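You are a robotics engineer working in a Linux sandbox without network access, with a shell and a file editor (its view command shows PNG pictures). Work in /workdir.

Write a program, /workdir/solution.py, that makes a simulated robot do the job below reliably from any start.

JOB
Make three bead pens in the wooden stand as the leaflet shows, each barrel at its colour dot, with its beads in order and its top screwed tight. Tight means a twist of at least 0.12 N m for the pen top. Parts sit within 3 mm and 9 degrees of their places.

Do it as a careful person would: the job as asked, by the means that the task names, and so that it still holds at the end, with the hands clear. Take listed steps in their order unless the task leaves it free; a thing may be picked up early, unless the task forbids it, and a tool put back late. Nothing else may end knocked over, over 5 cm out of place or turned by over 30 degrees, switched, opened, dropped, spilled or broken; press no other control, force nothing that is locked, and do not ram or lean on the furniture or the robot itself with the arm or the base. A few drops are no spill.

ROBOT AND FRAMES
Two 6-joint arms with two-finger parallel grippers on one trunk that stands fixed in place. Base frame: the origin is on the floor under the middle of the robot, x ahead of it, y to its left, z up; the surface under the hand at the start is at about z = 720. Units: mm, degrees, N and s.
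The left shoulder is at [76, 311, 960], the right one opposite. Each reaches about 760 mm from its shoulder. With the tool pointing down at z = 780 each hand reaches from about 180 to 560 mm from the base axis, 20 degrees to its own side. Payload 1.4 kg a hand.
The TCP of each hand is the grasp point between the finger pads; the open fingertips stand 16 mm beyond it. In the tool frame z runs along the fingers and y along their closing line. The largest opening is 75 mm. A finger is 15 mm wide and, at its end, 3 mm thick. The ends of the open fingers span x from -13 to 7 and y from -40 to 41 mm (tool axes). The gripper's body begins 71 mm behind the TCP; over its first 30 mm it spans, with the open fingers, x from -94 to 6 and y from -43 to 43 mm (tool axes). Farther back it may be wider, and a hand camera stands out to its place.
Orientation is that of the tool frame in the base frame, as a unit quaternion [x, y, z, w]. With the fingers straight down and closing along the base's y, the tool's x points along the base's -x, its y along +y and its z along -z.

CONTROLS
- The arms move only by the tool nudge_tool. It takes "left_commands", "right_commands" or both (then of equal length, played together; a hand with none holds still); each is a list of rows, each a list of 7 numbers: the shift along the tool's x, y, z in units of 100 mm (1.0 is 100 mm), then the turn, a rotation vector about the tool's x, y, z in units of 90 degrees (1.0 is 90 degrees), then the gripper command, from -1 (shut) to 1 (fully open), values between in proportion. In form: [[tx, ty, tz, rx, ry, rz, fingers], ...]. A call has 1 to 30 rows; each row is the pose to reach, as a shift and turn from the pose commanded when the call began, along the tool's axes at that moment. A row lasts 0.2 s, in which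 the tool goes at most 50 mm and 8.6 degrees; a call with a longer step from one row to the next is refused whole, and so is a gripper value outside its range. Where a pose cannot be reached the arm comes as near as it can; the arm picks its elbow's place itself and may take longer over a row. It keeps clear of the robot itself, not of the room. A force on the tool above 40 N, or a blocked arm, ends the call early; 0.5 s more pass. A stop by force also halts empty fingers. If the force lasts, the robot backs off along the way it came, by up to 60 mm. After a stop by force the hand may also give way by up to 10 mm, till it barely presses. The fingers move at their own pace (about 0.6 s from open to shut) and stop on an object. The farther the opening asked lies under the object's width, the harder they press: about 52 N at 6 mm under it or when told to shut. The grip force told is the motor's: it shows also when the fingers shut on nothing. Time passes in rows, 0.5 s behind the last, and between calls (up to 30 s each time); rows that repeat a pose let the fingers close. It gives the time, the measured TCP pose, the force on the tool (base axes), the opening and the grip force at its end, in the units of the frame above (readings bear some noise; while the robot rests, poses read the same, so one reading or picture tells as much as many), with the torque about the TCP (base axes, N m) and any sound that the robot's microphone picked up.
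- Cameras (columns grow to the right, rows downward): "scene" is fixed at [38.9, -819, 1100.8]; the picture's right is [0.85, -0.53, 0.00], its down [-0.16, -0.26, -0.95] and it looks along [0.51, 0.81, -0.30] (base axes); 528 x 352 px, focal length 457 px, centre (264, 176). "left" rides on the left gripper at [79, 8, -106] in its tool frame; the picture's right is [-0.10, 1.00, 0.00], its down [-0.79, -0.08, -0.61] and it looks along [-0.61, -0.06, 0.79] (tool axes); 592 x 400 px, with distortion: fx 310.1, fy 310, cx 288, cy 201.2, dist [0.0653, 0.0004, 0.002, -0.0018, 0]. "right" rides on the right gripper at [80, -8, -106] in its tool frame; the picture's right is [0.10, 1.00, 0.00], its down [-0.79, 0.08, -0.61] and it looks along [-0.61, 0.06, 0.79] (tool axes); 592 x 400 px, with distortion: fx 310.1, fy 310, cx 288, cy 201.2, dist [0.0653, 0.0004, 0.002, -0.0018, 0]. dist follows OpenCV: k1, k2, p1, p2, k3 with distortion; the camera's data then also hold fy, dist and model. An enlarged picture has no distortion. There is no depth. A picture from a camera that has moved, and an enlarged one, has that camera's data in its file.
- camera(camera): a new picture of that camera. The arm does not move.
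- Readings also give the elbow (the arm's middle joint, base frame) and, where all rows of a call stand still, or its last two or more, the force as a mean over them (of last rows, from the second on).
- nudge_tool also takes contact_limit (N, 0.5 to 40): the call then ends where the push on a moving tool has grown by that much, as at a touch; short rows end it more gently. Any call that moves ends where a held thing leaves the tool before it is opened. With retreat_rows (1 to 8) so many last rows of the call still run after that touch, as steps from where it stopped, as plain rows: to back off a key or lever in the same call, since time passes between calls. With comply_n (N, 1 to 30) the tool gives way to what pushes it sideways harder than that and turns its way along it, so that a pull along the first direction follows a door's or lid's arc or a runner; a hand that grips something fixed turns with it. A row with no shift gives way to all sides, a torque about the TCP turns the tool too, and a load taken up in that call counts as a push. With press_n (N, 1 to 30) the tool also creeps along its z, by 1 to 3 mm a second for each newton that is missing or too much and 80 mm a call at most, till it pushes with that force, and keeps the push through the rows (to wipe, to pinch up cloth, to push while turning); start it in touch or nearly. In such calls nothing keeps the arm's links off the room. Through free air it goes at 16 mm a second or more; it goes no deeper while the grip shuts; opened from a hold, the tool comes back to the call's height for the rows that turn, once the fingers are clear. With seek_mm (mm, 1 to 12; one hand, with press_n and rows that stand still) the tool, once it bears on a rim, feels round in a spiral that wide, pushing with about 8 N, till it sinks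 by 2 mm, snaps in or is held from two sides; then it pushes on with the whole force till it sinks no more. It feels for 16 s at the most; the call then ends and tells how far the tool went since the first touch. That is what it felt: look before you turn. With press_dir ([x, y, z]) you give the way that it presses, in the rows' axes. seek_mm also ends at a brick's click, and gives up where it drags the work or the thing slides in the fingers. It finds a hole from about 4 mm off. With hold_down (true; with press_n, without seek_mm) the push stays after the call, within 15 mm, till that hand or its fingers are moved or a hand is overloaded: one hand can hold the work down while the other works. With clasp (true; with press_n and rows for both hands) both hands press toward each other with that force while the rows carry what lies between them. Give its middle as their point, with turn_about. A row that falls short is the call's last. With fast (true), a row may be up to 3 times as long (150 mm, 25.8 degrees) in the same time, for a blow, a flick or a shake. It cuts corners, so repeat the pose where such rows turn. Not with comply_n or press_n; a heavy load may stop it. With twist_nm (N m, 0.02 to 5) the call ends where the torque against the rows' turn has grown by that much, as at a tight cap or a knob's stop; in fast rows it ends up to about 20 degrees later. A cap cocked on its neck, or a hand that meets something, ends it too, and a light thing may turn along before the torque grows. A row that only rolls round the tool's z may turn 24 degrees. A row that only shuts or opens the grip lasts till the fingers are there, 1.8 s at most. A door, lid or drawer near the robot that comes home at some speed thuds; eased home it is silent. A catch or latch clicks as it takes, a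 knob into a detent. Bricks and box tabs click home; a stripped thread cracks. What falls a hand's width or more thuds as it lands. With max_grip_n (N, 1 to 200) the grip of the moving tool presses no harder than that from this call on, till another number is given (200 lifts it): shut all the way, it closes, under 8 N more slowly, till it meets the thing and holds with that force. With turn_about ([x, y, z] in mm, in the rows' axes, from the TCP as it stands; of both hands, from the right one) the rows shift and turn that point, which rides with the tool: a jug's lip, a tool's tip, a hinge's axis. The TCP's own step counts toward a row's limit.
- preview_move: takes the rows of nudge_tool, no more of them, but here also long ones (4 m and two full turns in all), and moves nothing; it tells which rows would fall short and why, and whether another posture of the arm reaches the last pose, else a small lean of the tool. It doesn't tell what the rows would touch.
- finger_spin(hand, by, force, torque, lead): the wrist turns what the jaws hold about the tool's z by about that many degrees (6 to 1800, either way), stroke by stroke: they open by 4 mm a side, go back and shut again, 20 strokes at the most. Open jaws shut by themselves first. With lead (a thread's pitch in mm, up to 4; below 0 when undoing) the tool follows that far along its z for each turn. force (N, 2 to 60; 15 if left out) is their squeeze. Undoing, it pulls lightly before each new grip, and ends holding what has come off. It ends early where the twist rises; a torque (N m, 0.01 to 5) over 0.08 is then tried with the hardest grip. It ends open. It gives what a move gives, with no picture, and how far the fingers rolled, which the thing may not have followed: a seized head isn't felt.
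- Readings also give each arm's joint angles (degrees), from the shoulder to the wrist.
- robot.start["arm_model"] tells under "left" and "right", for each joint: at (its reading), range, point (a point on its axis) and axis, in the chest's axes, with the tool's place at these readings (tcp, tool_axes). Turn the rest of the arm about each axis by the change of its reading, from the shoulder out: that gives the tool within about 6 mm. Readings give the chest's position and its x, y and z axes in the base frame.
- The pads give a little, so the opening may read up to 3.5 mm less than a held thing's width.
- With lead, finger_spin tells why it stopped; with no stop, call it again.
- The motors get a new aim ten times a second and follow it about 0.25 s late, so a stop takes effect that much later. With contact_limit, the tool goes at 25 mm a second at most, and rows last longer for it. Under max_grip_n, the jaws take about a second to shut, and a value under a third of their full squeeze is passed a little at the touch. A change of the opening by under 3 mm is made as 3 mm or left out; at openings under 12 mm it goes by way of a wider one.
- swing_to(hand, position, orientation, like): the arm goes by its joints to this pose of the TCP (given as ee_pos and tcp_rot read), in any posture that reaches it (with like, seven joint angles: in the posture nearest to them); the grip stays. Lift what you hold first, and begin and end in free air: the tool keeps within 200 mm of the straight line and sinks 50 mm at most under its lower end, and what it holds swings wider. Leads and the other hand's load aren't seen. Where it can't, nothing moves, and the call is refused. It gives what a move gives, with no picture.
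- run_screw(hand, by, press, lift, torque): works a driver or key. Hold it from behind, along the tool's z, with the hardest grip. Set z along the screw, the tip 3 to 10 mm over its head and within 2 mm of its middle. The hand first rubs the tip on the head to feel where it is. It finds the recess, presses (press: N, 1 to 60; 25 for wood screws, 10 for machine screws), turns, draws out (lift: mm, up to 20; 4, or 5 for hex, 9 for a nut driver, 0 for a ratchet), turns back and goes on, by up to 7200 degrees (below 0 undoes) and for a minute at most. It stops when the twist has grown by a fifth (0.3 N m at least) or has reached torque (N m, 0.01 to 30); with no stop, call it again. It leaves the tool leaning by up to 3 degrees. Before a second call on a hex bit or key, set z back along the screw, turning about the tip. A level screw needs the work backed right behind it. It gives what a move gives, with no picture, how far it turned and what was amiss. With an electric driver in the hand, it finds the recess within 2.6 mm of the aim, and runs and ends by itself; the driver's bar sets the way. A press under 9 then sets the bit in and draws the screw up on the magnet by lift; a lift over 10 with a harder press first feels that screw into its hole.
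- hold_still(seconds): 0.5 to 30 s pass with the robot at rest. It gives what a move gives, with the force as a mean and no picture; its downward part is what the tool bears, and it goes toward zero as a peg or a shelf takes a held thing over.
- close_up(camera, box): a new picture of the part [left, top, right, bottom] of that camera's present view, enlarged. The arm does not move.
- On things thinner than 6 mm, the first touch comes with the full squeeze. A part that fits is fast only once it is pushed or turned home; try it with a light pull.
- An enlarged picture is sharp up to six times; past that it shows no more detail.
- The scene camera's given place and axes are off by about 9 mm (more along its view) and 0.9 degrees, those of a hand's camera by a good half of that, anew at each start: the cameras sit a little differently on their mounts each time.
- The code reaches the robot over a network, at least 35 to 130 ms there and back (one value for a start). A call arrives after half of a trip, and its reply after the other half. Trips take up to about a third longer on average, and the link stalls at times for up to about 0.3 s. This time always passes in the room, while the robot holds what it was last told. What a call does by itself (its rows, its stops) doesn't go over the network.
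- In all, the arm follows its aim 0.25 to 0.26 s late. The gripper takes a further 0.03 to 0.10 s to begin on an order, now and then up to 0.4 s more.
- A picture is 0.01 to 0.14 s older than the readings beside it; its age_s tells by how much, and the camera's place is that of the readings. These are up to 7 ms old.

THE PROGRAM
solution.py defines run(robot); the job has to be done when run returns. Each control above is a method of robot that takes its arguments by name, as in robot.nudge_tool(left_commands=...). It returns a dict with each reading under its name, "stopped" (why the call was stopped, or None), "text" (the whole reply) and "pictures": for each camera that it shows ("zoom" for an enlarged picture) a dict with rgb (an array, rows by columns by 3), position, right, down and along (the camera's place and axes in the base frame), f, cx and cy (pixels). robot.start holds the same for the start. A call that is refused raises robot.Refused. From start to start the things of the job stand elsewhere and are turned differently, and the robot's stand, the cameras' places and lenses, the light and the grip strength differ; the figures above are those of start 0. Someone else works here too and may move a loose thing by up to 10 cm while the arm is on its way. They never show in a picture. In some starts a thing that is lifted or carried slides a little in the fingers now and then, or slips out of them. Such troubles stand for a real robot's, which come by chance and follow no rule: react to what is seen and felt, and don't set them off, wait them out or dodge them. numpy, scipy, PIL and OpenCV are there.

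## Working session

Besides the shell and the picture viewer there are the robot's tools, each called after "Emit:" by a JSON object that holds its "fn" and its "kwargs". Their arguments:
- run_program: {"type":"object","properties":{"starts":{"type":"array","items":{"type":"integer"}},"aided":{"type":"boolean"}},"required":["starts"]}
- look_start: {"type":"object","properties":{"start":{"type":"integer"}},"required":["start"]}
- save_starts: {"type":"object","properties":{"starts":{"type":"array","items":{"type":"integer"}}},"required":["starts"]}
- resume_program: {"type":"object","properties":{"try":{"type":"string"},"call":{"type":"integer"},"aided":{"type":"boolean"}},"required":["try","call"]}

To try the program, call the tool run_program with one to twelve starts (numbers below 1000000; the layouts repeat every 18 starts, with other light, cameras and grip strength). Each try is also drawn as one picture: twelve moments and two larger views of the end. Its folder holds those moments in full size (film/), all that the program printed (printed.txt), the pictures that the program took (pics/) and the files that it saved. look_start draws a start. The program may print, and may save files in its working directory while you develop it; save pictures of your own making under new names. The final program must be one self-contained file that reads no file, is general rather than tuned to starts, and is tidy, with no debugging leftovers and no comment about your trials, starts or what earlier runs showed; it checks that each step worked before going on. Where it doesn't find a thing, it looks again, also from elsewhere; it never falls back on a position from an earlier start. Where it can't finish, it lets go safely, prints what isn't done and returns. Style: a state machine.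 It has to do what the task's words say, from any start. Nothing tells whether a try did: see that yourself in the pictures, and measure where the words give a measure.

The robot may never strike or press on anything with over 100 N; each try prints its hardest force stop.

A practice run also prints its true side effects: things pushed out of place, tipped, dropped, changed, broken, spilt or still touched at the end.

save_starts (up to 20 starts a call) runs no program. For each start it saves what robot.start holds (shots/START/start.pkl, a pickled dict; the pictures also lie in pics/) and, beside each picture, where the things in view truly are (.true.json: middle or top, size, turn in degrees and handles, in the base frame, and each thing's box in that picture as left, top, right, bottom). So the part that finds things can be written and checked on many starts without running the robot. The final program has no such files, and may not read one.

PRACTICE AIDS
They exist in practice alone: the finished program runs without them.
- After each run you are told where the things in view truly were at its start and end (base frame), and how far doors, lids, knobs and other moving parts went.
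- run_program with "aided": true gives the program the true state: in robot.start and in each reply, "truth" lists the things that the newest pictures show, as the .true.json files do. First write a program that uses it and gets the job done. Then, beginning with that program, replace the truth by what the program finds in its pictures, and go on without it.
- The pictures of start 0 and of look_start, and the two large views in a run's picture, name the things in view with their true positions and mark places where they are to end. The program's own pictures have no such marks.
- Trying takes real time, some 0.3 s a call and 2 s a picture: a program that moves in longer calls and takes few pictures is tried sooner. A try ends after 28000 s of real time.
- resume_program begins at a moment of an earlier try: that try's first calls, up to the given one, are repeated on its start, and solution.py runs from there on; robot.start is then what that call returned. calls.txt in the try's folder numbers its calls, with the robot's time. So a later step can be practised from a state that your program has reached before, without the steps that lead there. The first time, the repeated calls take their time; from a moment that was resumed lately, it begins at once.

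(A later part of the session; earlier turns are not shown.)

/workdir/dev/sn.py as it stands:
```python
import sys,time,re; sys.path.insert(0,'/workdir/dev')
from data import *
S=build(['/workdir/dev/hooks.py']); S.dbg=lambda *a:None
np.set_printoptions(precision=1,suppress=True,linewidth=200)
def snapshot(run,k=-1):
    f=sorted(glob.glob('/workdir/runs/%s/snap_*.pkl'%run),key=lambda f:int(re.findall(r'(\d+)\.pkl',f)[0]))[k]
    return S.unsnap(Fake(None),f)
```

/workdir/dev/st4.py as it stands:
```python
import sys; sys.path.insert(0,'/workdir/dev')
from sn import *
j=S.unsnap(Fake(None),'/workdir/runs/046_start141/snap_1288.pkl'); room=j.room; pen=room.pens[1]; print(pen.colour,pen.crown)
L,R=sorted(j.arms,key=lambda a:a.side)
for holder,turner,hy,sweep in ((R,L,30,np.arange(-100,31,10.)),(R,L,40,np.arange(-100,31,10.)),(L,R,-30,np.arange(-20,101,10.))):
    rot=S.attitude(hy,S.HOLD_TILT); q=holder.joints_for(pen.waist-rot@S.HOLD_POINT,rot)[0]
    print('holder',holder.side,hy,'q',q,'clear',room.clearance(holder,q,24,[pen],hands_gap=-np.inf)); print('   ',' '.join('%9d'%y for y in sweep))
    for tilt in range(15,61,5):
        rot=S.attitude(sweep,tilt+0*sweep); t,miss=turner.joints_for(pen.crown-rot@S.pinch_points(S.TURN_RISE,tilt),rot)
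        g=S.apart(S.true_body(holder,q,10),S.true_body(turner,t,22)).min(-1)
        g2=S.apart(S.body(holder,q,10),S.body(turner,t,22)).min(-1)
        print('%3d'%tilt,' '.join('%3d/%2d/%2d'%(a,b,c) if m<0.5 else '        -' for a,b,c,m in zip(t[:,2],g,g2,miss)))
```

```bash
cd /workdir/dev; python3 st4.py; cat ../src/10_arm.py
```

```text
teal [569.9  57.7 873.5]
holder right 30 q [ 36.   56.9  97.5 -41.9  97.2   1.8] clear 8.36307888212491
         -100       -90       -80       -70       -60       -50       -40       -30       -20       -10         0        10        20        30
 15         -         -         -         -         -         -         -         -         -         -         -         -         -         -
 20         -         -         -         -         -         -         -         -         -         -         -         -         -         -
 25         -         -         -         -  16/ 6/ 5  31/ 7/ 5  36/ 2/ 5  38/ 3/ 4  38/ 2/ 3  36/ 3/ 5  30/ 5/ 6  14/-16/-7         -         -
 30         -         -         -  33/ 8/ 5  44/ 5/ 4  50/ 6/ 4  54/ 3/ 5  55/ 2/ 4  55/ 2/ 2  53/ 2/ 4  49/ 5/ 5  43/-16/-8  32/-37/-28         -
 35         -         -  32/ 8/ 5  48/ 9/ 5  56/ 5/ 3  62/ 5/ 3  66/ 4/ 5  67/ 1/ 4  67/ 4/ 1  65/ 2/ 3  62/ 4/ 5  56/-15/-8  47/-37/-27  30/-42/-33
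 40         -         -  45/ 9/ 5  58/ 8/ 5  66/ 5/ 3  72/ 3/ 3  75/ 4/ 5  77/ 3/ 4  77/ 2/ 1  75/ 3/ 3  71/ 2/ 5  66/-12/-5  57/-35/-26  43/-41/-34
 45         -  29/11/ 7  53/11/ 6  66/ 7/ 5  74/ 6/ 3  80/ 2/ 2  84/ 2/ 3  86/ 5/ 4  86/ 3/ 2  84/ 2/ 3  80/ 1/ 2  74/-11/-4  65/-35/-26  52/-46/-36
 50         -  39/11/ 7  60/11/ 6  73/ 7/ 6  82/ 3/ 3  88/ 4/ 3  91/ 1/ 2  93/ 1/ 4  93/ 1/ 3  91/-2/ 1  87/ 1/-2  81/-9/-5  72/-35/-26  59/-45/-36
 55         -  45/12/ 7  66/11/ 6  79/ 7/ 5  88/ 2/ 4  94/ 1/ 3  98/ 0/ 0 100/-3/ 0 100/ 0/ 1  98/-6/ 0  94/-3/-7  87/-7/-10  78/-29/-26  65/-41/-36
 60         -  51/12/ 7  72/11/ 6  85/ 7/ 5  94/ 4/ 4 100/ 2/ 2 104/-1/ 1 106/-8/-3 105/-3/-2 103/-10/-2  99/-7/-9  93/-8/-14  84/-25/-19  71/-43/-36
holder right 40 q [ 32.8  56.9  97.5 -41.9  84.6  -2.5] clear 3.3112785641149216
         -100       -90       -80       -70       -60       -50       -40       -30       -20       -10         0        10        20        30
 15         -         -         -         -         -         -         -         -         -         -         -         -         -         -
 20         -         -         -         -         -         -         -         -         -         -         -         -         -         -
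 25         -         -         -         -  16/ 8/ 6  31/ 6/ 6  36/ 7/ 5  38/ 2/ 7  38/ 3/ 6  36/ 2/ 4  30/ 3/ 5  14/ 7/ 7         -         -
 30         -         -         -  33/ 8/ 6  44/ 8/ 6  50/ 5/ 5  54/ 6/ 4  55/ 3/ 6  55/ 2/ 5  53/ 2/ 3  49/ 2/ 4  43/ 5/ 7  32/-11/-3         -
 35         -         -  32/ 9/ 8  48/ 8/ 6  56/ 9/ 6  62/ 5/ 5  66/ 5/ 4  67/ 4/ 6  67/ 1/ 5  65/ 4/ 2  62/ 2/ 4  56/ 4/ 6  47/-10/-2  30/-33/-23
 40         -         -  45/10/ 8  58/ 9/ 6  66/ 8/ 6  72/ 5/ 4  75/ 3/ 3  77/ 4/ 5  77/ 3/ 5  75/ 3/ 2  71/ 3/ 4  66/ 2/ 5  57/-9/-1  43/-33/-25
 45         -  29/11/ 9  53/11/ 9  66/11/ 7  74/ 7/ 6  80/ 6/ 5  84/ 2/ 3  86/ 2/ 4  86/ 5/ 5  84/ 3/ 3  80/ 2/ 3  74/ 1/ 3  65/-8/-1  52/-34/-25
 50         -  39/11/ 9  60/11/ 8  73/11/ 7  82/ 7/ 7  88/ 3/ 5  91/ 4/ 3  93/ 1/ 2  93/ 1/ 3  91/ 1/ 4  87/-2/ 2  81/ 1/ 0  72/-8/-3  59/-34/-25
 55         -  45/11/ 9  66/12/ 8  79/11/ 7  88/ 7/ 6  94/ 2/ 4  98/ 1/ 3 100/ 0/ 2 100/-3/ 0  98/ 0/ 1  94/-6/ 1  87/-3/-3  78/-6/-8  65/-29/-25
 60         -  51/11/ 9  72/12/ 8  85/11/ 7  94/ 7/ 5 100/ 4/ 2 104/ 2/ 1 106/-1/ 2 105/-8/-3 103/-3/-2  99/-10/-1  93/-7/-5  84/-6/-12  71/-25/-19
holder left -30 q [ 24.   49.2 116.2 -55.7  83.1  -1.4] clear 8.363473702620013
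          -20       -10         0        10        20        30        40        50        60        70        80        90       100
 15         -         -         -         -         -         -         -         -         -         -         -         -         -
 20         -         -         -         -         -         -         -         -         -         -         -         -         -
 25         -         -         -         -         -         -         -         -         -         -         -         -         -
 30         -         -         -         -         -         -         -         -         -         -         -         -         -
 35         -         -         -         -         -         -         -         -         -         -         -         -         -
 40         -         -         -  33/ 3/ 1  42/ 3/ 4  45/ 3/ 3  45/ 4/ 3  42/ 3/ 5  33/ 5/ 7         -         -         -         -
 45         -         -  40/ 1/ 3  51/ 2/ 3  56/ 3/ 0  59/ 5/ 3  59/ 2/ 4  56/ 2/ 1  51/ 6/ 6  40/ 7/11         -         -         -
 50         -  37/-8/ 1  53/ 1/ 0  62/-2/ 0  67/ 1/ 0  69/ 1/ 0  70/ 1/ 2  67/ 4/ 3  62/ 3/ 7  53/ 7/10  37/11/14         -         -
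 55         -  49/-6/ 0  63/-3/-5  71/-6/-2  76/ 0/-5  78/-3/-2  78/ 0/ 3  76/ 1/ 4  71/ 2/ 4  63/ 7/11  49/11/14         -         -
 60  35/-25/-15  58/-6/-6  70/-7/-9  78/-10/-6  83/-3/-11  85/-8/-3  85/-1/ 3  83/ 2/ 2  78/ 4/ 5  71/ 7/11  58/11/15  35/12/14         -

# ---------------------------------------------------------------- arms

JOINTS = [0, 1, 3, 4, 5, 6]
BACKLASH = np.array([0.15, 0.04, 0.03, 0.03, 0.07, 0.05])
FRICTION_LAG = np.array([0.40, 1.20, 0.70, 0.85, 0.70, 0.70])
PULSE_LIMIT = np.array([0.0, 0.55, 0.45, 0.55, 0.55, 0.55])
FULL_OPENING = 75.0
STRETCHED = 68.0


class Chain:
    """Kinematics of one arm; every method takes one set of joint angles or many."""

    def __init__(self, model, chest, chest_axes):
        self.zero = np.array(model["at"])[JOINTS]
        self.limits = np.array(model["range"])[JOINTS]
        self.points = chest + np.array(model["point"])[JOINTS] @ chest_axes
        self.axes = unit(np.array(model["axis"])[JOINTS] @ chest_axes)
        self.tcp = chest + np.array(model["tcp"]) @ chest_axes
        self.tool = Rotation.from_matrix((np.array(model["tool_axes"]) @ chest_axes).T).as_matrix()
        self.base = self.points[0] * [1, 1, 0]

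    def links(self, q):
        rot, shift = np.broadcast_to(np.eye(3), q.shape[:-1] + (3, 3)), 0.0
        axes, points = [], []
        for j in range(6):
            axes.append(rot @ self.axes[j])
            points.append(rot @ self.points[j] + shift)
            rot = rot @ turn(self.axes[j], q[..., j] - self.zero[j])
            shift = points[j] - rot @ self.points[j]
        return rot @ self.tcp + shift, rot @ self.tool, np.stack(axes, -2), np.stack(points, -2)

    def pose(self, q):
        return self.links(q)[:2]

    def jacobian(self, q, point=np.zeros(3)):
        """Shift (mm) of a point of the tool and turn (degrees) of the tool per degree of each joint."""
        p, rot, axes, points = self.links(q)
        arms = (p + rot @ point)[..., None, :] - points
        return np.concatenate([np.radians(np.cross(axes, arms)), axes], -1).swapaxes(-1, -2)

    def load(self, q):
        """Rough torque of gravity on each joint, N m."""
        p, rot, axes, points = self.links(q)
        masses = [(1, 1.2, points[..., 1:3, :].mean(-2)), (2, 1.0, points[..., 2:4, :].mean(-2)),
                  (3, 0.45, points[..., 4, :]), (5, 1.0, p + rot @ [-35.0, 0.0, -110.0])]
        return sum((np.arange(6) <= last) * (axes * np.cross(at[..., None, :] - points, -UP)).sum(-1) * kg
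                   for last, kg, at in masses) * 9.81e-3

    def solve(self, p, rot):
        """Elbow-up joint angles for tool poses, and by how much they miss."""
        p, rot = np.asarray(p, float), np.asarray(rot, float)
        shape = np.broadcast_shapes(p.shape[:-1], rot.shape[:-2])
        q = np.broadcast_to([0.0, 25.0, 95.0, 30.0, 90.0, 0.0], shape + (6,)).copy()
        q[..., 0] = self.axes[0, 2] * heading(p - 120 * rot[..., 2] - self.base)
        weight = np.array([1, 1, 1, 4, 4, 4.0])
        for _ in range(40):
            at, axes = self.pose(q)
            twist = rotvec((rot @ axes.swapaxes(-1, -2)).reshape(-1, 3, 3)).reshape(shape + (3,))
            miss = np.concatenate([p - at, twist], -1) * weight
            if np.abs(miss).max() < 0.01:
                break
            jac = self.jacobian(q) * weight[:, None]
            normal = jac.swapaxes(-1, -2) @ jac + 0.02 * np.eye(6)
            step = np.linalg.solve(normal, jac.swapaxes(-1, -2) @ miss[..., None])[..., 0]
            step *= 25 / np.maximum(np.abs(step).max(-1, keepdims=True), 25)
            q = np.clip(q + step, self.limits[:, 0], self.limits[:, 1])
        return q, np.linalg.norm(miss, axis=-1)


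class Arm:
    """One arm with its gripper, driven joint by joint so that friction and sag can be made up for.

    q are the joint readings, aim the commanded joint angles, and errors the
    calibrated differences between the readings and the true arm. A wary arm
    asks before each move how far the robot would let it go.
    """

    # Joint offsets, joint flex, tool shift, camera shift, camera turn.
    USUAL_ERRORS = np.r_[np.zeros(6), 0, 0.04, 0.04, 0.3, 0.3, 0, np.zeros(9)]
    ERROR_SPREAD = np.r_[[0.7, 0.8, 1.0, 2.0, 2.0, 2.5], [1e-3, 0.05, 0.05, 0.4, 0.6, 1e-3],
                         [0.8] * 3, [6.0] * 3, [0.8] * 3]

    def __init__(self, robot, side):
        self.robot, self.side = robot, side
        self.sign = 1 if side == "left" else -1
        start = robot.start
        self.chain = Chain(start["arm_model"][side], np.array(start["chest position"]),
                           np.array(start["chest axes"]))
        picture, tool = start["pictures"][side], Rotation.from_quat(start[side + "_tcp_rot"]).as_matrix()
        self.lens = {key: picture[key] for key in ("f", "cx", "cy")}
        self.frame_size = np.array(picture["rgb"].shape[1::-1])
        self.mount_at = tool.T @ (picture["position"] - np.array(start[side + "_ee_pos"]))
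        self.mount_axes = tool.T @ camera_axes(picture)
        self.white = np.array([205.0, 197.0, 185.0])
        self.errors = self.USUAL_ERRORS.copy()
        self.lag = np.array([-FRICTION_LAG, FRICTION_LAG])
        self.kick = np.zeros((2, 6))
        self.slack = np.zeros(6)
        self.q = self.chain.zero.copy()
        self.aim = self.q.copy()
        self.in_step = self.creeping = self.wary = False
        self.read(start)
        self.opening = self.width

    # ---- readings

    def read(self, reply):
        self.reply = reply
        self.width = reply[self.side + "_grip_width"]
        self.force = np.array(reply[self.side + "_force"])
        self.torque = np.array(reply[self.side + "_ft_torque"])
        angles = np.array(reply[self.side + "_joint angles"])[JOINTS]
        axes = Rotation.from_quat(reply[self.side + "_tcp_rot"]).as_matrix()
        self.note(self.fit_joints(angles, np.array(reply[self.side + "_ee_pos"]), axes))

    def fit_joints(self, angles, p, axes, leeway=0.04):
        """The joint angles that agree best with their own readings and with that of the tool's pose."""
        at, rot = self.chain.pose(angles)
        design = np.vstack([self.chain.jacobian(angles) / 0.06, np.eye(6) / leeway])
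        miss = np.r_[p - at, rotvec(axes @ rot.T), np.zeros(6)] / 0.06
        return angles + np.linalg.lstsq(design, miss, rcond=None)[0]

    def note(self, q):
        self.slack = np.clip(self.slack + q - self.q, -BACKLASH, BACKLASH)
        self.q = q

    def bend(self, q, errors=None):
        errors = self.errors if errors is None else errors
        return errors[:6] + errors[6:12] * self.chain.load(q)

    def true_pose(self, q, errors=None):
        errors = self.errors if errors is None else errors
        p, rot = self.chain.pose(q + self.bend(q, errors))
        return p + rot @ errors[12:15], rot

    def camera_pose(self, q, errors=None):
        errors = self.errors if errors is None else errors
        p, rot = self.true_pose(q, errors)
        return p + rot @ (self.mount_at + errors[15:18]), rot @ self.mount_axes @ spin(errors[18:21])

    def pose(self):
        return self.true_pose(self.q - self.slack)

    @property
    def yaw(self):
        return yaw_and_tilt(self.pose()[1])[0]

    def locate(self, point):
        p, rot = self.pose()
        return p + rot @ point

    def joints_for(self, p, rot):
        q, miss = self.chain.solve(p - rot @ self.errors[12:15], rot)
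        return q - self.bend(q), miss

    # ---- commands

    def rows(self, aims):
        p0, rot0 = self.chain.pose(self.aim)
        p, rot = self.chain.pose(np.asarray(aims))
        jaws = np.full(len(p), np.clip(2 * self.opening / FULL_OPENING - 1, -1, 1))
        return np.c_[(p - p0) @ rot0 / 100, rotvec(rot0.T @ rot) / 90, jaws].tolist()

    def resync(self):
        """Makes the commanded pose known; where the robot refuses that, it is a guess until the next time."""
        self.aim = self.q + self.lag.mean(0)
        p, rot = self.chain.pose(self.aim)
        try:
            self.read(self.robot.swing_to(hand=self.side, position=p.tolist(),
                                          orientation=Rotation.from_matrix(rot).as_quat().tolist(),
                                          like=np.insert(self.aim, 2, 0).tolist()))
            self.in_step = True
        except self.robot.Refused:
            self.in_step = False

    def allowed(self, aims):
        """How many of these aims the robot would reach before it holds the arm back."""
        text = self.robot.preview_move(**{self.side + "_commands": self.rows(aims)})["text"]
        short = re.search(r"fall short: row (\d+)", text)
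        return int(short[1]) - 1 if short else len(aims)

    def play(self, aims, **options):
        """Runs the joint aims as rows; tells whether all of them were reached."""
        aims = np.clip(aims, self.chain.limits[:, 0] + 0.2, self.chain.limits[:, 1] - 0.2)
        rows, last = [], self.aim
        for aim in aims:
            (p0, p1), (rot0, rot1) = self.chain.pose(np.array([last, aim]))
            count = int(max(np.linalg.norm(p1 - p0) / 45, np.linalg.norm(rotvec(rot0.T @ rot1)) / 7.8)) + 1
            rows += [last + (aim - last) * k / count for k in range(1, count + 1)]
            last = aim
        for first in range(0, len(rows), 30):
            batch = rows[first:first + 30]
            count = self.allowed(batch) if self.wary else len(batch)
            whole = count == len(batch)
            if not whole:
                batch = batch[:min(count, 28)] + [([self.aim] + batch)[count]] * 2
            reply = self.robot.nudge_tool(**{self.side + "_commands": self.rows(batch)}, **options)
            self.aim = batch[-1]
            self.read(reply)
            if reply["stopped"] or "out of reach" in reply["text"]:
                self.resync()
                return False
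            if not whole:
                return False
        return True

    def rest(self):
        """Lets the arm come to rest after a longer move, and reads where it has got to."""
        if self.creeping:
            self.read(self.robot.hold_still(seconds=0.5))
            self.creeping = False

    def follow(self, path, opening=None, **options):
        """Follows a joint path, leading each joint by its friction lag; the fingers go to opening first."""
        aims, at, way = [], self.q.copy(), np.zeros(6)
        if opening is not None:
            self.opening, aims = opening, [self.resting_aim()] * 2
        for q in path:
            moves = np.abs(q - at) > 0.2
            way = np.where(moves, np.sign(q - at), way)
            at = np.where(moves, q, at)
            aims.append(q + self.lead(way))
        before, self.creeping = self.q, True
        if not self.play(aims + [aims[-1]] * 2, **options):
            return False
        for j in np.flatnonzero(way):
            if len(path) < 3 or abs(path[-1][j] - path[-3][j]) > 0.3:
                if abs(self.q[j] - before[j]) > 0.3:
                    self.learn(j, way[j], self.aim[j] - self.q[j], 0.4)
                    self.slack[j] = way[j] * BACKLASH[j]
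        return True

    def lead(self, way):
        return self.lag.mean(0) + way * (self.lag[1] - self.lag[0]) / 2

    def learn(self, j, way, lag, rate):
        change = rate * np.clip(lag - self.lag[int(way > 0), j], -0.8, 0.8)
        self.lag[int(way > 0), j] += change
        self.lag[int(way < 0), j] += change / 2
        middle, half = self.lag[:, j].mean(), np.ptp(self.lag[:, j]) / 2
        self.lag[:, j] = middle + np.array([-1, 1]) * np.clip(half, 0.5 * FRICTION_LAG[j], 1.7 * FRICTION_LAG[j])

    def resting_aim(self):
        """The nearest aim at which no joint is about to slip."""
        middle, half = self.lag.mean(0), (self.lag[1] - self.lag[0]) / 2
        return self.q + middle + np.clip(self.aim - self.q - middle, -0.3 * half, 0.3 * half)

    def trim(self, step):
        """Turns joints by small steps: a short pulse makes a stuck joint slip only a little."""
        way, before = np.sign(step), self.q
        side = (way > 0).astype(int), np.arange(6)
        rest, edge = self.resting_aim(), self.q + self.lead(way)
        large = np.abs(step) > PULSE_LIMIT
        small = (way != 0) & ~large
        pulse = rest + (edge + way * self.kick[side] + step - rest) / 0.62
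        held = np.where(large, edge + step - 0.08 * way * FRICTION_LAG, rest)
        after = np.where(large, edge + step - 0.4 * way * FRICTION_LAG, rest + step / 2)
        aims = [held] * (3 * large.any()) + [np.where(small, pulse, held), after, after]
        if not self.play(aims):
            return False
        moved = (self.q - before) * way
        for j in np.flatnonzero(large):
            self.learn(j, way[j], held[j] - self.q[j], 0.5)
        short = np.where(moved < 0.04, 0.18, np.clip(0.6 * (np.abs(step) - moved), -0.25, 0.1))
        self.kick[side] = np.clip(self.kick[side] + small * short, -0.6, 0.8)
        for j in np.flatnonzero((way == 0) & (np.abs(self.q - before) > 0.12)):
            self.lag[:, j] -= np.clip(self.q[j] - before[j], -0.25, 0.25)
        return True

    def settle(self, goal, axes, point=np.zeros(3), way=UP, across=0.6, along=1.0, tries=14):
        """Brings a point of the tool to goal, within one tolerance along way and one across it."""
        scale = np.eye(6) / 2.5
        scale[:3, :3] = np.outer(way, way) / along + (np.eye(3) - np.outer(way, way)) / across
        effort = np.array([5.0, 2.5, 2.5, 0.8, 0.6, 1.0])
        least = np.array([0.25, 0.08, 0.12, 0.04, 0.04, 0.4])
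        for _ in range(tries):
            p, rot = self.pose()
            miss = scale @ np.r_[goal - p - rot @ point, rotvec(axes @ rot.T)]
            rise = miss[:3] @ way
            if max(np.linalg.norm(miss[:3] - rise * way), abs(rise), np.abs(miss[3:]).max() / 1.3) < 1:
                return True
            jac = scale @ self.chain.jacobian(self.q, point)
            free = np.ones(6, bool)
            while True:
                step = np.linalg.solve((jac * free).T @ (jac * free) + np.diag(0.1 * effort ** 2),
                                       (jac * free).T @ miss)
                worth = np.where(free, np.abs(step) / least, np.inf)
                if worth.min() > 1 or free.sum() == 1:
                    break
                free[worth.argmin()] = False
            if not self.trim(step + np.sign(step) * BACKLASH - free * self.slack):
                return False
        return False

    def descent(self, point, q, plumb):
        """The joint steps that lower a point of the tool by 1 mm.

        The shoulder alone does it, so that no other joint slips, unless the way is to be plumb.
        """
        jac, step = self.chain.jacobian(q, point), np.zeros(6)
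        if plumb and q[2] > STRETCHED:
            step[1:4] = np.linalg.lstsq(jac[:, 1:4], -np.eye(6)[2], rcond=None)[0]
        else:
            step[1] = -1 / jac[2, 1]
        return step

    def arc(self, point, q, plumb=False):
        """How a point of the tool moves in a dip by 1 mm."""
        return self.chain.jacobian(q, point)[:3] @ self.descent(point, q, plumb)

    def dip(self, depth, point, pace=2.5, again=False, plumb=False):
        """Lowers a point of the tool; tells how far it went."""
        step, height = depth * self.descent(point, self.q, plumb), self.locate(point)[2]
        edge = np.where(step != 0, self.q + self.lead(np.sign(step)), self.resting_aim())
        if self.q[2] < STRETCHED:
            edge[2] = self.q[2] - 0.25 * np.sign(depth)
        edge = self.aim if again else edge
        shares = np.linspace(0, 1, int(abs(depth) / pace) + 2)[1:]
        self.play([edge + share * step for share in np.r_[shares, 1.0]])
        return height - self.locate(point)[2]

    def hover(self, goal, rot, point, height, across, along=2.5, plumb=False):
        """Brings a point of the tool to where a dip by height will take it to goal."""
        arc = self.arc(point, self.joints_for(goal - rot @ point, rot)[0], plumb)
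        gate = goal - height * arc
        if np.linalg.norm(self.locate(point) - gate) > 8:
            self.go((gate - rot @ point, *yaw_and_tilt(rot)), pace=6)
        return self.settle(gate, rot, point, unit(arc), across, along)

    def sink(self, depth, point, patience=3):
        """Dips by depth (below zero: rises) even if the shoulder starts late; tells how far it went that way."""
        way = np.sign(depth)
        gone = way * self.dip(depth, point, pace=2.0)
        while gone < abs(depth) - 0.8 and patience:
            step = way * self.dip(3.0 * way, point, again=True)
            gone, patience = gone + step, patience - (step < 1.2)
        return gone

    def touch_down(self, point, z, plumb):
        """Sinks a point of the tool to a height, and on from there until something stops it."""
        self.dip(max(self.locate(point)[2] - z, 0.5), point, pace=2.0, plumb=plumb)
        stalls = 0
        while stalls < (1 if self.force[2] > 3.5 else 3) and self.locate(point)[2] > z - 12:
            stalls = stalls + 1 if self.dip(3.0, point, again=True, plumb=plumb) < 1.2 else 0

    def route(self, stops, pace=25.0):
        """Joint path through (position, yaw, tilt) stops, curving round the arm's base, and its misses."""
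        def polar(p, yaw, tilt):
            out = p - self.chain.base
            return np.array([np.hypot(*out[:2]), heading(out), p[2], wrap(yaw - heading(out)), tilt])

        p, rot = self.pose()
        last, knots = polar(p, *yaw_and_tilt(rot)), []
        for stop in stops:
            knot = polar(*stop)
            change = knot - last
            length = np.linalg.norm([change[0], np.radians(change[1]) * knot[0], change[2]])
            count = int(max(length / pace, np.hypot(change[1] + change[3], change[4]) / 5.5)) + 1
            knots += [last + change * k / count for k in range(1, count + 1)]
            last = knot
        radius, azimuth, z, yaw, tilt = np.array(knots).T
        points = self.chain.base + radius[:, None] * level(azimuth) + z[:, None] * UP
        return self.joints_for(points, attitude(azimuth + yaw, tilt))

    def go(self, *stops, pace=25.0, **options):
        return self.follow(self.route(stops, pace)[0], **options)

    def shift(self, step, pace=10.0):
        p, rot = self.pose()
        return self.go((p + step, *yaw_and_tilt(rot)), pace=pace)

    def rise(self, height, pace=10.0):
        """Lifts the hand, and draws it forward where the plate is in its way."""
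        return self.shift([np.clip(BEFORE_PLATE - self.pose()[0][0], 0, height), 0, height], pace)

    def pivot(self, centre, point, yaw, tilt, **options):
        """Turns the tool about the upright through centre, where a point of it stays; gives how far it may turn."""
        start = self.yaw
        sweep = wrap(yaw - start)
        rot = attitude(start + np.linspace(0, sweep, int(abs(sweep) / 7) + 2)[1:], tilt)
        whole = self.follow(self.joints_for(centre - rot @ point, rot)[0], **options)
        return yaw if whole else self.yaw - 3 * np.sign(sweep)

    def grip(self, opening, **options):
        self.opening = opening
        return self.play([self.resting_aim()] * 3, **options)

    def twist(self, centre):
        """The torque on the tool about the upright through centre, N m."""
        return self.torque[2] + np.cross(self.pose()[0] - centre, self.force)[2] / 1000

    # ---- pictures

    def look(self, zoom=1.0, at=None, centre=None):
        """A picture without distortion, enlarged round a point of the room or a pixel of the full view."""
        self.rest()
        half = self.frame_size / zoom / 2
        if at is not None:
            p, axes = self.camera_pose(self.q - self.slack)
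            local = (at - p) @ axes
            centre = [self.lens["cx"], self.lens["cy"]] + self.lens["f"] * local[:2] / max(local[2], 1.0)
        centre = np.clip(half if centre is None else centre, half, self.frame_size - half)
        box = np.rint(np.r_[centre - half, centre + half]).astype(int).tolist()
        picture = self.robot.close_up(camera=self.side, box=box)["pictures"]["zoom"]
        rot = camera_axes(picture) @ self.mount_axes.T
        crept = self.fit_joints(self.q, picture["position"] - rot @ self.mount_at, rot, 0.5)
        if np.abs(crept - self.q).max() > 0.1:
            self.note(crept)
        return View(self, self.q - self.slack, picture)


def camera_axes(picture):
    return Rotation.from_matrix(np.c_[picture["right"], picture["down"], picture["along"]]).as_matrix()
```

```bash
cd /workdir; cat src/50_room.py; grep -n "stance\|TROUBLE\|TIGHT\|CUT\|centre\|merit" runs/046_start141/dbg.txt | tail -70
```

```text
# ---------------------------------------------------------------- the room and ways through it

@dataclass(eq=False)
class Part:
    """A loose bead, top or barrel. Its mark lies rise above its middle; axis is None while unknown."""
    kind: str
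    mark: Mark
    rise: float = 0.0
    axis: np.ndarray = None
    facing: float = 0.0
    barrel: bool = False

    @property
    def centre(self):
        return self.mark.at - self.rise * UP

    @property
    def shape(self):
        return KINDS[self.kind][0]

    @property
    def upright(self):
        return self.axis is not None and self.axis[2] > 0.98

    @property
    def rest(self):
        """How far its middle is above what it lies on."""
        if self.axis is None:
            return self.shape.height / 2
        return -(self.shape.hull(self.facing) @ frame(self.axis).T)[:, 2].min()

    def suits(self, yaw):
        """Whether a hand with this heading would close squarely on it."""
        return self.shape is not FACETED or not self.upright or abs(wrap(yaw - self.facing - 30, 60)) < 13


@dataclass(eq=False)
class Pen:
    """A place in the stand and what has been built there."""
    colour: str
    socket: Mark
    seated: bool = False
    layers: int = 0
    turned: float = 0.0
    twist: float = 0.0
    excess: float = 0.0
    tight: bool = False

    @property
    def due(self):
        """What it needs next: its barrel, a kind of part, or None for the screwing."""
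        return ("barrel", *LEAFLET[self.colour], None)[self.seated + self.layers]

    @property
    def neck(self):
        return self.socket.at * [1, 1, 0] + (SOCKET_FLOOR_Z + BARREL_LENGTH - COLLAR) * UP

    @property
    def tip(self):
        return self.neck + (COLLAR + ROD_LENGTH) * UP

    @property
    def waist(self):
        return self.socket.at * [1, 1, 0] + HOLD_Z * UP

    @property
    def crown(self):
        """The middle of its top."""
        return self.filled(4) + (CAP.height / 2 + 0.5) * UP

    def filled(self, count):
        """The point of the rod up to which its first beads reach."""
        return self.neck + (COLLAR + sum(KINDS[kind][0].height for kind in LEAFLET[self.colour][:count])) * UP

    def middle(self, layer):
        return self.crown if layer == 4 else (self.filled(layer) + self.filled(layer + 1)) / 2

    def hulls(self, layer):
        """Points that span the part of a layer, and points that span what is under it."""
        barrel = self.neck + np.vstack([circle(BARREL_RADIUS, z) for z in (COLLAR, -14)])
        return [self.middle(k) + KINDS[LEAFLET[self.colour][k]][0].hull() if k >= 0 else barrel
                for k in (layer, layer - 1)]


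def finger_points(opening):
    """Points on the skin of both fingers, in the tool's frame."""
    return np.array([(x, side * (opening / 2 + y), z) for z, front, thickness in FINGER
                     for x in np.linspace(FINGERTIP[0], front, 3 + int(-front / 14))
                     for side in (-1, 1) for y in (0, thickness / 2, thickness)])


def hand_balls():
    """Balls (x, y, z, radius) that fill the gripper's body, its motor and its camera."""
    body = [(x, y, -86, 17) for x in (-8, -32, -56, -80) for y in (-28, 0, 28)]
    motor = [(-44, 0, z, 33) for z in (-120, -140, -160)]
    bracket = [(x, 0, -141 + x / 14, 8) for x in (0, 15, 30, 45, 60)]
    camera = [(x, y, z, 8) for x, z in ((86, -114), (94, -124), (75, -122), (83, -133)) for y in (-13, 0, 13)]
    return np.array(body + motor + bracket + camera, float)


def body(arm, q, opening, load=(), shift=np.zeros(3)):
    """Centres and radii of balls that stand for an arm at joint angles q, with what it carries."""
    p, rot, axes, joints = arm.chain.links(q)
    p = p + rot @ shift
    fingers = finger_points(opening)
    balls = np.vstack([np.c_[fingers, np.zeros(len(fingers))], hand_balls(), *load])
    share = np.linspace(0, 1, 9)[:, None]
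    forearm = joints[..., 2:3, :] * (1 - share) + joints[..., 3:4, :] * share
    wrist = joints[..., 4:5, :] + np.array([[-22], [0], [22]]) * axes[..., 4:5, :]
    link = (wrist[..., :1, :] + joints[..., 3:4, :]) / 2
    centres = np.concatenate([p[..., None, :] + balls[:, :3] @ rot.swapaxes(-1, -2), forearm, link, wrist], -2)
    return centres, np.r_[balls[:, 3], np.full(9, 47.0), np.full(4, 40.0)]


def true_body(arm, q, opening, load=()):
    """The same where the arm truly is when its joints read q."""
    return body(arm, q + arm.bend(q), opening, load, arm.errors[12:15])


def apart(still, moving):
    """The gap between each ball of the moving body and the still one."""
    (their_centres, their_radii), (centres, radii) = still, moving
    return np.min([cKDTree(their_centres[their_radii == r]).query(centres, distance_upper_bound=150)[0] - r
                   for r in np.unique(their_radii)], 0) - radii


def box_distance(points, low, high):
    out = np.maximum(low - points, points - high)
    return np.linalg.norm(np.maximum(out, 0), axis=-1) + np.minimum(out.max(-1), 0)


class Room:
    """What is known to stand where, and which poses and paths keep clear of it."""

    def __init__(self, arms):
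        self.arms = arms
        self.pens, self.parts, self.barrels = [], [], []
        self.tried, self.empty_grips = [], []
        # Until the stand has been seen, the board counts as far away.
        self.origin, self.axes = np.array([2000.0, 0.0, 0.0]), np.eye(3)

    def other(self, arm):
        return self.arms[arm is self.arms[0]]

    def align(self):
        """Takes the board's place from the sockets."""
        at = np.array(sorted((pen.socket.at for pen in self.pens), key=lambda p: p[1]))
        self.origin, self.axes = at.mean(0) * [1, 1, 0], turn(UP, heading(at[-1] - at[0]) - 90)

    def on_board(self, points):
        return self.origin + np.asarray(points, float) @ self.axes.T

    def local(self, points):
        return (points - self.origin) @ self.axes

    def off_mat(self, points):
        """How far points are outside the mat's edge; below zero within."""
        return box_distance(self.local(points)[..., :2], *MAT[:, :2])

    def floor(self, points):
        return np.where(self.off_mat(points) < 0, MAT_Z, TABLE_Z)

    def gaps(self, points, ignore=()):
        """The distance of points from the nearest thing on the table."""
        posts = [(part.centre, 0, 9.5) for part in self.parts if part not in ignore]
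        for barrel in self.barrels:
            if barrel not in ignore:
                posts += [(barrel.mark.at - 75 * UP, 75, 5), (barrel.mark.at, COLLAR + ROD_LENGTH, 2)]
        for pen in self.pens:
            if pen.seated and pen not in ignore:
                posts += [(pen.neck - 50 * UP, 50, 5), (pen.neck + 10 * UP, 54, 9.5 if pen.layers else 2)]
        posts += [(pin, 4, 1.5) for pin in self.on_board(PINS)]
        local = self.local(points)
        gaps = box_distance(points, *PLATE)
        for low, high in FIXTURES:
            gaps = np.minimum(gaps, box_distance(local, low, high))
        for foot, height, radius in posts:
            gaps = np.minimum(gaps, box_distance(points, foot, foot + height * UP) - radius)
        return gaps

    def clearance(self, arm, q, opening, ignore=(), load=(), hands_gap=20.0):
        """How far an arm at q keeps from everything; fingertips count as 6 mm off the mat when on it.

        The robot keeps clear of itself by its readings, so these count for the plate and the other arm.
        """
        centres, radii = true_body(arm, q, opening, load)
        local = self.local(centres)
        floor = np.minimum(box_distance(local, *MAT), box_distance(local, *TABLE)) + 6 * (radii == 0)
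        as_read, other = body(arm, q, opening, load), self.other(arm)
        gaps = np.minimum.reduce([self.gaps(centres, ignore), floor, box_distance(as_read[0], *PLATE) - PLATE_MARGIN])
        if np.isfinite(hands_gap):
            gaps = np.minimum(gaps, apart(body(other, other.q, other.width), as_read) + radii - hands_gap)
        return (gaps - radii).min(-1)

    @staticmethod
    def postures(arm, p, rot):
        """Joint angles for tool poses, and a cost that is endless out of reach and grows near limits."""
        q, miss = arm.joints_for(p, rot)
        limits = arm.chain.limits + np.outer(np.arange(6) == 2, [16, -18])
        room = np.minimum(q - limits[:, 0], limits[:, 1] - q).min(-1)
        return q, np.where((miss < 0.5) & (room > 4), np.maximum(1 - room / 24, 0) ** 2 * 3, np.inf)

    def way_to(self, arm, p, yaw, tilt, load=(), hands_gap=20.0, least=4.0):
        """A joint path to a pose: the lowest that keeps clear, or else the one that keeps clearest; or None."""
        here, axes = arm.pose()
        ends = [(here, *yaw_and_tilt(axes)), (p, yaw, tilt)]
        best = None
        for height, back in [(0, 0)] + list(itertools.product((810, 870, 930, 980), (0, 50, 110))):
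            stops = []
            for at, its_yaw, its_tilt in ends:
                if at[2] < height - 10:
                    top = at * [1, 1, 0] + height * UP - back * unit((at - arm.chain.base) * [1, 1, 0])
                    top[0] = max(top[0], BEFORE_PLATE)
                    stops.append((top, its_yaw, its_tilt))
            if height and not stops:
                continue
            path, miss = arm.route(stops + ends[1:])
            if miss.max() > 1 or path[:, 2].max() > 160:
                continue
            whole = np.vstack([arm.q, path])
            gaps = self.clearance(arm, whole, max(arm.width, arm.opening), (), load, hands_gap)
            steps = np.linalg.norm(np.diff(arm.chain.pose(whole)[0], axis=0), axis=1)
            gone = np.r_[0, np.cumsum(steps)]
            need = np.minimum(28, np.minimum(gaps[0] + 0.2 * gone, gaps[-1] + 0.2 * (gone[-1] - gone)) - 4)
            spare = (gaps - need).min()
            if spare >= 0:
                return path
            if gaps[1:-1].min(initial=99) > least and (best is None or spare > best[0]):
                best = spare, path

    def hidden(self, eye, target, ignore):
        """Whether something stands in the line of sight, for one eye or many."""
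        sight = target + np.linspace(0.1, 1, 30)[:, None] * (eye - target)[..., None, :]
        return self.gaps(sight, ignore).min(-1) < 4

    def viewpoints(self, arm, target, yaw, tilt, distance, ignore=(), sway=(40, 20, 70)):
        """Tool poses (position, yaw, tilt) that show the target, those nearest to the wish first."""
        steps = np.array(list(itertools.product(*(np.linspace(-1, 1, n) for n in (9, 7, 5)))))
        yaws, tilts, distances = (steps * sway + [yaw, tilt, distance]).T
        rot = attitude(yaws, tilts)
        eye = target - distances[:, None] * (rot @ arm.mount_axes @ unit(np.array([0, -0.33, 1])))
        p = eye - rot @ arm.mount_at
        q, cost = self.postures(arm, p, rot)
        cost = cost + (steps ** 2) @ [3, 1.5, 1]
        if any(isinstance(thing, Pen) for thing in ignore):
            cost[np.abs(unit((eye - target) * [1, 1, 0]) @ self.axes[:, 0]) < 0.24] += 4
        for k in np.argsort(cost)[:np.isfinite(cost).sum()]:
            if not self.hidden(eye[k], target, ignore) and self.clearance(arm, q[k], arm.opening) > 25:
                yield p[k], yaws[k], tilts[k]
731:1543   centre [2.4 1.4 1.3] [np.float64(0.0), np.float64(-0.6), np.float64(0.1), np.float64(0.5)]
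733:1551 CUT first -10.00 [  4.  -24.9   7.1] [  4.  -24.9   7.1] [ 27.2  38.5  84.   17.6 103.8  12.4]
734:1555 CUT first -18.00 [ -0.3 -18.4   3.7] [ -0.3 -18.4   3.7] [25.9 38.1 84.1 15.8 96.7  5.8]
738:1599 CUT first -26.00 [ -1.7 -10.7   1.3] [ -1.7 -10.7   1.3] [25.1 37.6 85.4 13.2 90.4 -0.4]
742:1639 CUT last -80.00
743:1639 TROUBLE the fingers did not stay on the top of the teal pen
754:1657 merit [13.2 13.6 14.1 14.7 16.  16.7 17.7 17.9 18.4 20.9 24.8 40.7 44.1 81.1]
755:1657 stance right 10.00 40.00 -30.00 -70.00
761:1680   centre [ 3.4 -3.1 -0.6] [np.float64(0.1), np.float64(-0.3), np.float64(-0.1), np.float64(0.3)]
773:1744 CUT twist -70.00 465.82 0.12
783:1782 TROUBLE the left hand has no room to turn
794:1800 merit [13.2 13.6 14.1 15.7 16.7 17.7 17.9 18.4 20.9 24.8 40.7 44.1 81.1]
795:1800 stance right 40.00 55.00 -60.00 -90.00
801:1826   centre [  6.3 -22.3  -0. ] [np.float64(4.4), np.float64(-5.4), np.float64(0.5), np.float64(2.1), np.float64(-4.7), np.float64(3.4)]
803:1870 CUT last -90.00
804:1872 CUT first -60.00 [ 4.3 -9.3  9. ] [ 4.3 -9.3  9. ] [ 19.5  40.5  87.8   4.9  58.1 -24.8]
805:1876 TROUBLE the left hand has no room to turn
816:1894 merit [13.5 13.6 13.8 14.6 15.4 17.2 17.3 17.6 20.9 24.8 31.8 44.6 68.1 85.8]
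817:1894 stance right 20.00 40.00 -10.00 -60.00
823:1917   centre [-0.4  1.2 -0.2] [np.float64(-0.0), np.float64(-0.5), np.float64(0.1), np.float64(0.5)]
824:1949 CUT first -10.00 [ 4.6 -6.7 -3.4] [ 4.6 -6.7 -3.4] [ 28.6  40.   77.7  25.  101.   15.4]
825:1953 CUT first -18.00 [ 6.  -4.  -7.2] [ 6.  -4.  -7.2] [27.6 38.8 78.8 23.9 95.2  8.4]
830:1999 CUT first -26.00 [ -2.2 -25.    5.1] [ -2.2 -25.    5.1] [24.9 39.7 79.9 22.4 91.8 -0.6]
831:2003 CUT first -34.00 [  0.  -21.2   6.1] [  0.  -21.2   6.1] [23.9 40.1 79.2 23.5 85.4 -7.3]
832:2007 CUT first -42.00 [ -0.  -16.6   5.9] [ -0.  -16.6   5.9] [ 22.9  41.3  76.7  25.9  79.2 -14.2]
833:2011 TROUBLE the left hand has no room to turn
844:2029 merit [13.5 13.6 13.8 14.6 15.4 17.2 17.3 17.6 20.9 24.8 31.8 44.6 68.1 85.8]
845:2029 stance right 30.00 45.00 -10.00 -80.00
851:2053   centre [ 5.5  2.1 -0.4] [np.float64(0.1), np.float64(-0.5), np.float64(0.0), np.float64(0.1), np.float64(0.1), np.float64(0.4)]
852:2085 CUT first -10.00 [ 1.7 -3.2 -5.7] [-0.7  0.1 -5. ] [ 28.9  37.9  85.   12.6 101.8  14.5]
853:2089 CUT first -18.00 [  6.5 -23.3   3.1] [  6.5 -23.3   3.1] [26.4 37.  86.1 15.7 97.8  6.9]
854:2093 CUT first -26.00 [  4.4 -18.1   2.1] [  4.4 -18.1   2.1] [25.  37.1 85.8 15.  90.3  0.2]
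857:2125 CUT first -34.00 [-4.3 -8.7  0.2] [-4.3 -8.7  0.2] [23.8 38.4 84.4 13.4 82.7 -8.1]
858:2129 CUT first -42.00 [ 4.4 -6.8 -2.1] [ 4.4 -6.8 -2.1] [ 22.9  38.5  82.4  18.1  77.  -13.1]
859:2143 CUT first -50.00 [ 4.  -4.8  4.5] [ 4.2 -1.8  4. ] [ 21.3  40.7  79.9  20.   69.5 -20.6]
860:2147 CUT first -58.00 [ 6.7 -2.8  5.8] [ 6.7 -2.8  5.8] [ 20.5  44.   73.1  28.6  64.4 -27.7]
861:2151 TROUBLE the left hand has no room to turn
872:2169 merit [13.5 13.6 13.8 14.6 15.4 17.2 17.3 17.6 20.9 24.8 31.8 44.6 68.1 85.8]
873:2169 stance right 10.00 40.00 -30.00 -70.00
879:2192   centre [-3.1 -3.2 -1. ] [np.float64(0.0), np.float64(-0.2), np.float64(-0.0), np.float64(0.2)]
880:2231 CUT first -36.62 [-0.8 -4.9 -5. ] [-1.9 -1.3 -4.6] [25.4 39.4 79.8 20.4 82.7 -7.3]
882:2247 CUT last -70.00
883:2249 TROUBLE the left hand has no room to turn
893:2268 merit [13.5 13.6 13.8 14.6 15.4 17.2 17.3 17.6 20.9 24.8 31.8 44.6 68.1 85.8]
894:2268 stance left -30.00 50.00 80.00 50.00
900:2299   centre [ 0.7  7.  -2.2] [np.float64(0.7), np.float64(-1.1), np.float64(-0.2), np.float64(1.7), np.float64(-0.2), np.float64(-0.5)]
902:2311 CUT last 50.00
917:2393 CUT first 80.00 [2.9 1.3 2.1] [0.9 0.5 6.6] [ 27.   62.6  42.8  41.5  53.5 -39.9]
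918:2397 TROUBLE the right hand has no room to turn
929:2415 merit [13.5 13.6 13.8 14.6 15.4 17.2 17.3 17.6 20.9 24.8 31.8 44.6 68.1 85.8]
930:2415 stance right 20.00 40.00 -10.00 -60.00
936:2443   centre [-1.4 -0.3 -0.8] [np.float64(0.1), np.float64(-0.6), np.float64(0.0), np.float64(0.6)]
938:2481 CUT last -60.00
940:2489 CUT last -52.00
942:2502 TROUBLE the left hand has no room to turn
953:2522 merit [13.5 13.6 13.8 14.6 15.4 17.2 17.3 17.6 20.9 24.8 31.8 44.6 68.1 85.8]
954:2522 stance right 30.00 45.00 -10.00 -80.00
960:2548   centre [-1.1 -0.2 -1.1] [np.float64(0.1), np.float64(-0.7), np.float64(0.0), np.float64(0.7)]
962:2582 CUT first -10.00 [  3.2 -27.1   4.7] [  3.2 -27.1   4.7] [ 28.4  37.6  85.7  16.9 105.3  13. ]
963:2586 CUT first -18.00 [  0.1 -22.4   4. ] [  0.1 -22.4   4. ] [26.9 37.2 86.3 15.  98.2  6.4]
964:2590 CUT first -26.00 [ -4.  -16.6   2.4] [ -4.  -16.6   2.4] [25.6 37.5 85.8 14.1 91.4 -0.2]
965:2594 CUT first -34.00 [ -4.6 -11.6   3.2] [ -4.6 -11.6   3.2] [24.  38.  85.3 14.  82.7 -7.9]
968:2626 CUT first -42.00 [-0.2 -8.1  0.6] [-0.2 -8.1  0.6] [ 23.5  37.7  85.1  15.1  78.2 -13.1]
971:2662 CUT first -50.00 [ 2.2  5.8 -5.7] [ 1.8  5.7 -3.9] [ 22.5  39.1  82.2  17.4  70.2 -19.8]
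972:2666 CUT first -58.00 [ 0.5 13.3 -5.8] [ 0.5 13.3 -5.8] [ 21.9  41.6  77.2  22.1  63.4 -27.4]
973:2670 TROUBLE the left hand has no room to turn
986:2688 merit [ 4.1  5.   6.2  8.1  9.6 12.2 12.4 14.2 15.3 15.6 15.8 16.  16.5 20.6 21.1 24.7 45.6 50.3 61.5 77.4]
987:2688 stance right 90.00 50.00 -20.00 -70.00
993:2713   centre [ 0.2 -0.9  0.9] [np.float64(0.2), np.float64(-0.7), np.float64(0.2), np.float64(0.4), np.float64(-0.3), np.float64(0.2)]
1031:2977 TIGHT purple 1676.69 0.26 0.09
```

```bash
cd /workdir; sed -n 720,805p runs/046_start141/dbg.txt | cut -c1-190 | grep -v STATE
```

```text
1517 check top 0.69 [3.8 0.9] gap 0.09
1519 merit [13.2 13.6 14.1 14.7 16.  16.7 17.7 17.9 18.4 20.9 24.8 40.7 44.1 81.1]
1519 stance right 30.00 45.00 -10.00 -80.00
1526   side 0.88 [7.8 0.2] 0.87 [1.  0.6]
1530 holder shift [ 7.5 -0.6  0.2] own [ 0.8 -0.9 -2.1] [-0.3  0.8  0.2] 9.20 51.20 [-1.1 -0.5  0.8]
1535   top 0.56 [-2.7  1.5]
1539   top 0.43 [-1.5  0.9]
1543   top 0.76 [-2.8  0.9]
1543   centre [2.4 1.4 1.3] [np.float64(0.0), np.float64(-0.6), np.float64(0.1), np.float64(0.5)]
1549 stroke [ 0.4 -0.6  0.9] 70 M 0.10 w 20.1 [-7.1  1.3 -1.1] -10.00 -80.00 []
1551 CUT first -10.00 [  4.  -24.9   7.1] [  4.  -24.9   7.1] [ 27.2  38.5  84.   17.6 103.8  12.4]
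1555 CUT first -18.00 [ -0.3 -18.4   3.7] [ -0.3 -18.4   3.7] [25.9 38.1 84.1 15.8 96.7  5.8]
1571 stroke [ 4.3 -2.8  2.8] 54 M 0.06 w 20.2 [-5.3  1.  -1.6] -26.00 -80.00 []
1583 stroke [ 2.4 -2.6  2. ] 55 M 0.09 w 20.2 [-4.6  0.3 -1.9] -26.00 -80.00 []
1597 stroke [3.5 0.8 2.2] 54 M 0.13 w 10.4 [-5.3  2.2 -1.3] -26.00 -80.00 []
1599 CUT first -26.00 [ -1.7 -10.7   1.3] [ -1.7 -10.7   1.3] [25.1 37.6 85.4 13.2 90.4 -0.4]
1615 stroke [3.1 0.4 1.9] 46 M 0.13 w 10.2 [-5.1  2.9 -0.2] -34.00 -80.00 []
1627 stroke [ 2.  -1.1  1.1] 47 M 0.15 w 10.9 [-2.7  2.  -0.8] -34.00 -80.00 []
1639 stroke [-21.2 -17.1  -3.6] 48 M -0.03 w 0.0 [-6.1  1.4 -0.6] -34.00 -80.00 []
1639 CUT last -80.00
1639 TROUBLE the fingers did not stay on the top of the teal pen
1653 pen moved pink [-0.5 -4.4  0. ]
1653 pen moved teal [ 1.2 -4.5 -0. ]
1653 pen moved purple [ 1.4 -3.6  0. ]
1656 check top 0.71 [-1.2  2.2] gap 0.28
1657 merit [13.2 13.6 14.1 14.7 16.  16.7 17.7 17.9 18.4 20.9 24.8 40.7 44.1 81.1]
1657 stance right 10.00 40.00 -30.00 -70.00
1664   side 0.78 [5.  2.1] 0.63 [1.1 1.1]
1667 holder shift [ 3.5  1.8 -0.1] own [ 0.3  1.6 -1.2] [-0.2 -0.1  0.7] 9.40 50.80 [-0.4 -0.9  0.4]
1672   top 0.72 [-2.4  1.4]
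1676   top 0.31 [3.4 4. ]
1680   top 0.66 [-0.7  1. ]
1680   centre [ 3.4 -3.1 -0.6] [np.float64(0.1), np.float64(-0.3), np.float64(-0.1), np.float64(0.3)]
1698 stroke [-3.7 -0.7  2.6] 40 M 0.08 w 21.1 [-6.1  1.9 -0.8] -30.00 -70.00 []
1702 stroke [-3.   0.5  1.7] 40 M 0.09 w 21.1 [-6.2  1.4  0. ] -30.00 -70.00 []
1706 stroke [-1.3 -0.5  0.7] 40 M 0.07 w 21.1 [-4.4  2.  -1. ] -30.00 -70.00 []
1710 stroke [1.6 0.6 0. ] 40 M 0.11 w 11.1 [-6.1  1.4  0.6] -30.00 -70.00 []
1714 stroke [ 1.1  0.1 -0. ] 40 M 0.10 w 11.1 [-5.9  1.7 -0.4] -30.00 -70.00 []
1718 stroke [0.2 0.4 0.4] 40 M 0.07 w 11.1 [-4.6  2.1 -0.3] -30.00 -70.00 []
1722 stroke [ 1.1 -0.1  0.8] 40 M 0.09 w 11.1 [-3.6  0.7  0.5] -30.00 -70.00 []
1730 stroke [ 1.6 -0.1 -0.3] 40 M 0.13 w 11.2 [-5.9  1.5 -0.2] -30.00 -70.00 []
1734 stroke [2.3 1.2 1.6] 40 M 0.17 w 11.1 [-5.5  1.9  0.5] -30.00 -70.00 []
1740 stroke [2.3 1.2 0.8] 40 M 0.17 w 11.1 [-4.7  2.1  0.2] -30.00 -70.00 []
1744 stroke [2.2 1.3 1. ] 40 M 0.20 w 11.1 [-5.9  1.7 -0.8] -30.00 -70.00 []
1744 CUT twist -70.00 465.82 0.12
1748 stroke [1.7 0.5 0.8] 32 M 0.15 w 10.9 [-1.7  1.6 -1.1] -30.00 -62.00 []
1752 stroke [1.3 0.1 0.6] 32 M 0.13 w 11.1 [-4.8  3.   0.2] -30.00 -62.00 []
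1756 stroke [1.1 0.6 1. ] 32 M 0.13 w 10.9 [-3.7  2.4 -0.1] -30.00 -62.00 []
1760 stroke [1.1 0.1 0.3] 32 M 0.13 w 11.1 [-4.5  3.1  0.3] -30.00 -62.00 []
1764 stroke [0.8 0.3 0.1] 32 M 0.15 w 11.1 [-3.7  2.1 -0.1] -30.00 -62.00 []
1768 stroke [0.8 0.6 0.6] 32 M 0.17 w 10.9 [-4.6  2.8  0.7] -30.00 -62.00 []
1772 stroke [ 0.8  0.5 -0.2] 32 M 0.15 w 11.1 [-4.1  2.5  1. ] -30.00 -62.00 []
1776 stroke [1.  0.9 0.8] 32 M 0.14 w 10.9 [-3.4  2.8  1.7] -30.00 -62.00 []
1780 stroke [1.1 0.6 0.2] 32 M 0.12 w 10.9 [-4.6  3.6  1.2] -30.00 -62.00 []
1782 TROUBLE the left hand has no room to turn
1796 pen moved pink [-4.8 -5.8  0. ]
1796 pen moved teal [-2.1 -4.6 -0. ]
1796 pen moved purple [-4.2 -3.8 -0. ]
1799 check top 0.76 [ 6.1 -0.1] gap 0.27
1800 merit [13.2 13.6 14.1 15.7 16.7 17.7 17.9 18.4 20.9 24.8 40.7 44.1 81.1]
1800 stance right 40.00 55.00 -60.00 -90.00
1807   side 0.80 [ 8.3 -0.4] 0.66 [ 6.3 -1.7]
1813 holder shift [1.8 0.8 0.3] own [ 0.1  0.6 -0.4] [0.1 0.1 0.6] 9.20 50.90 [-0.6 -0.9  0.9]
1818   top 0.53 [-9.2  6.8]
1822   top 0.62 [5.  0.2]
1826   top 0.66 [3.7 0.5]
1826   centre [  6.3 -22.3  -0. ] [np.float64(4.4), np.float64(-5.4), np.float64(0.5), np.float64(2.1), np.float64(-4.7), np.float64(3.4)]
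1870 stroke [ 9.1 -4.   0.4] 32 M 0.05 w 20.7 [ 3.  -1.5  3.8] -60.00 -90.00 []
1870 CUT last -90.00
1872 CUT first -60.00 [ 4.3 -9.3  9. ] [ 4.3 -9.3  9. ] [ 19.5  40.5  87.8   4.9  58.1 -24.8]
1876 TROUBLE the left hand has no room to turn
```

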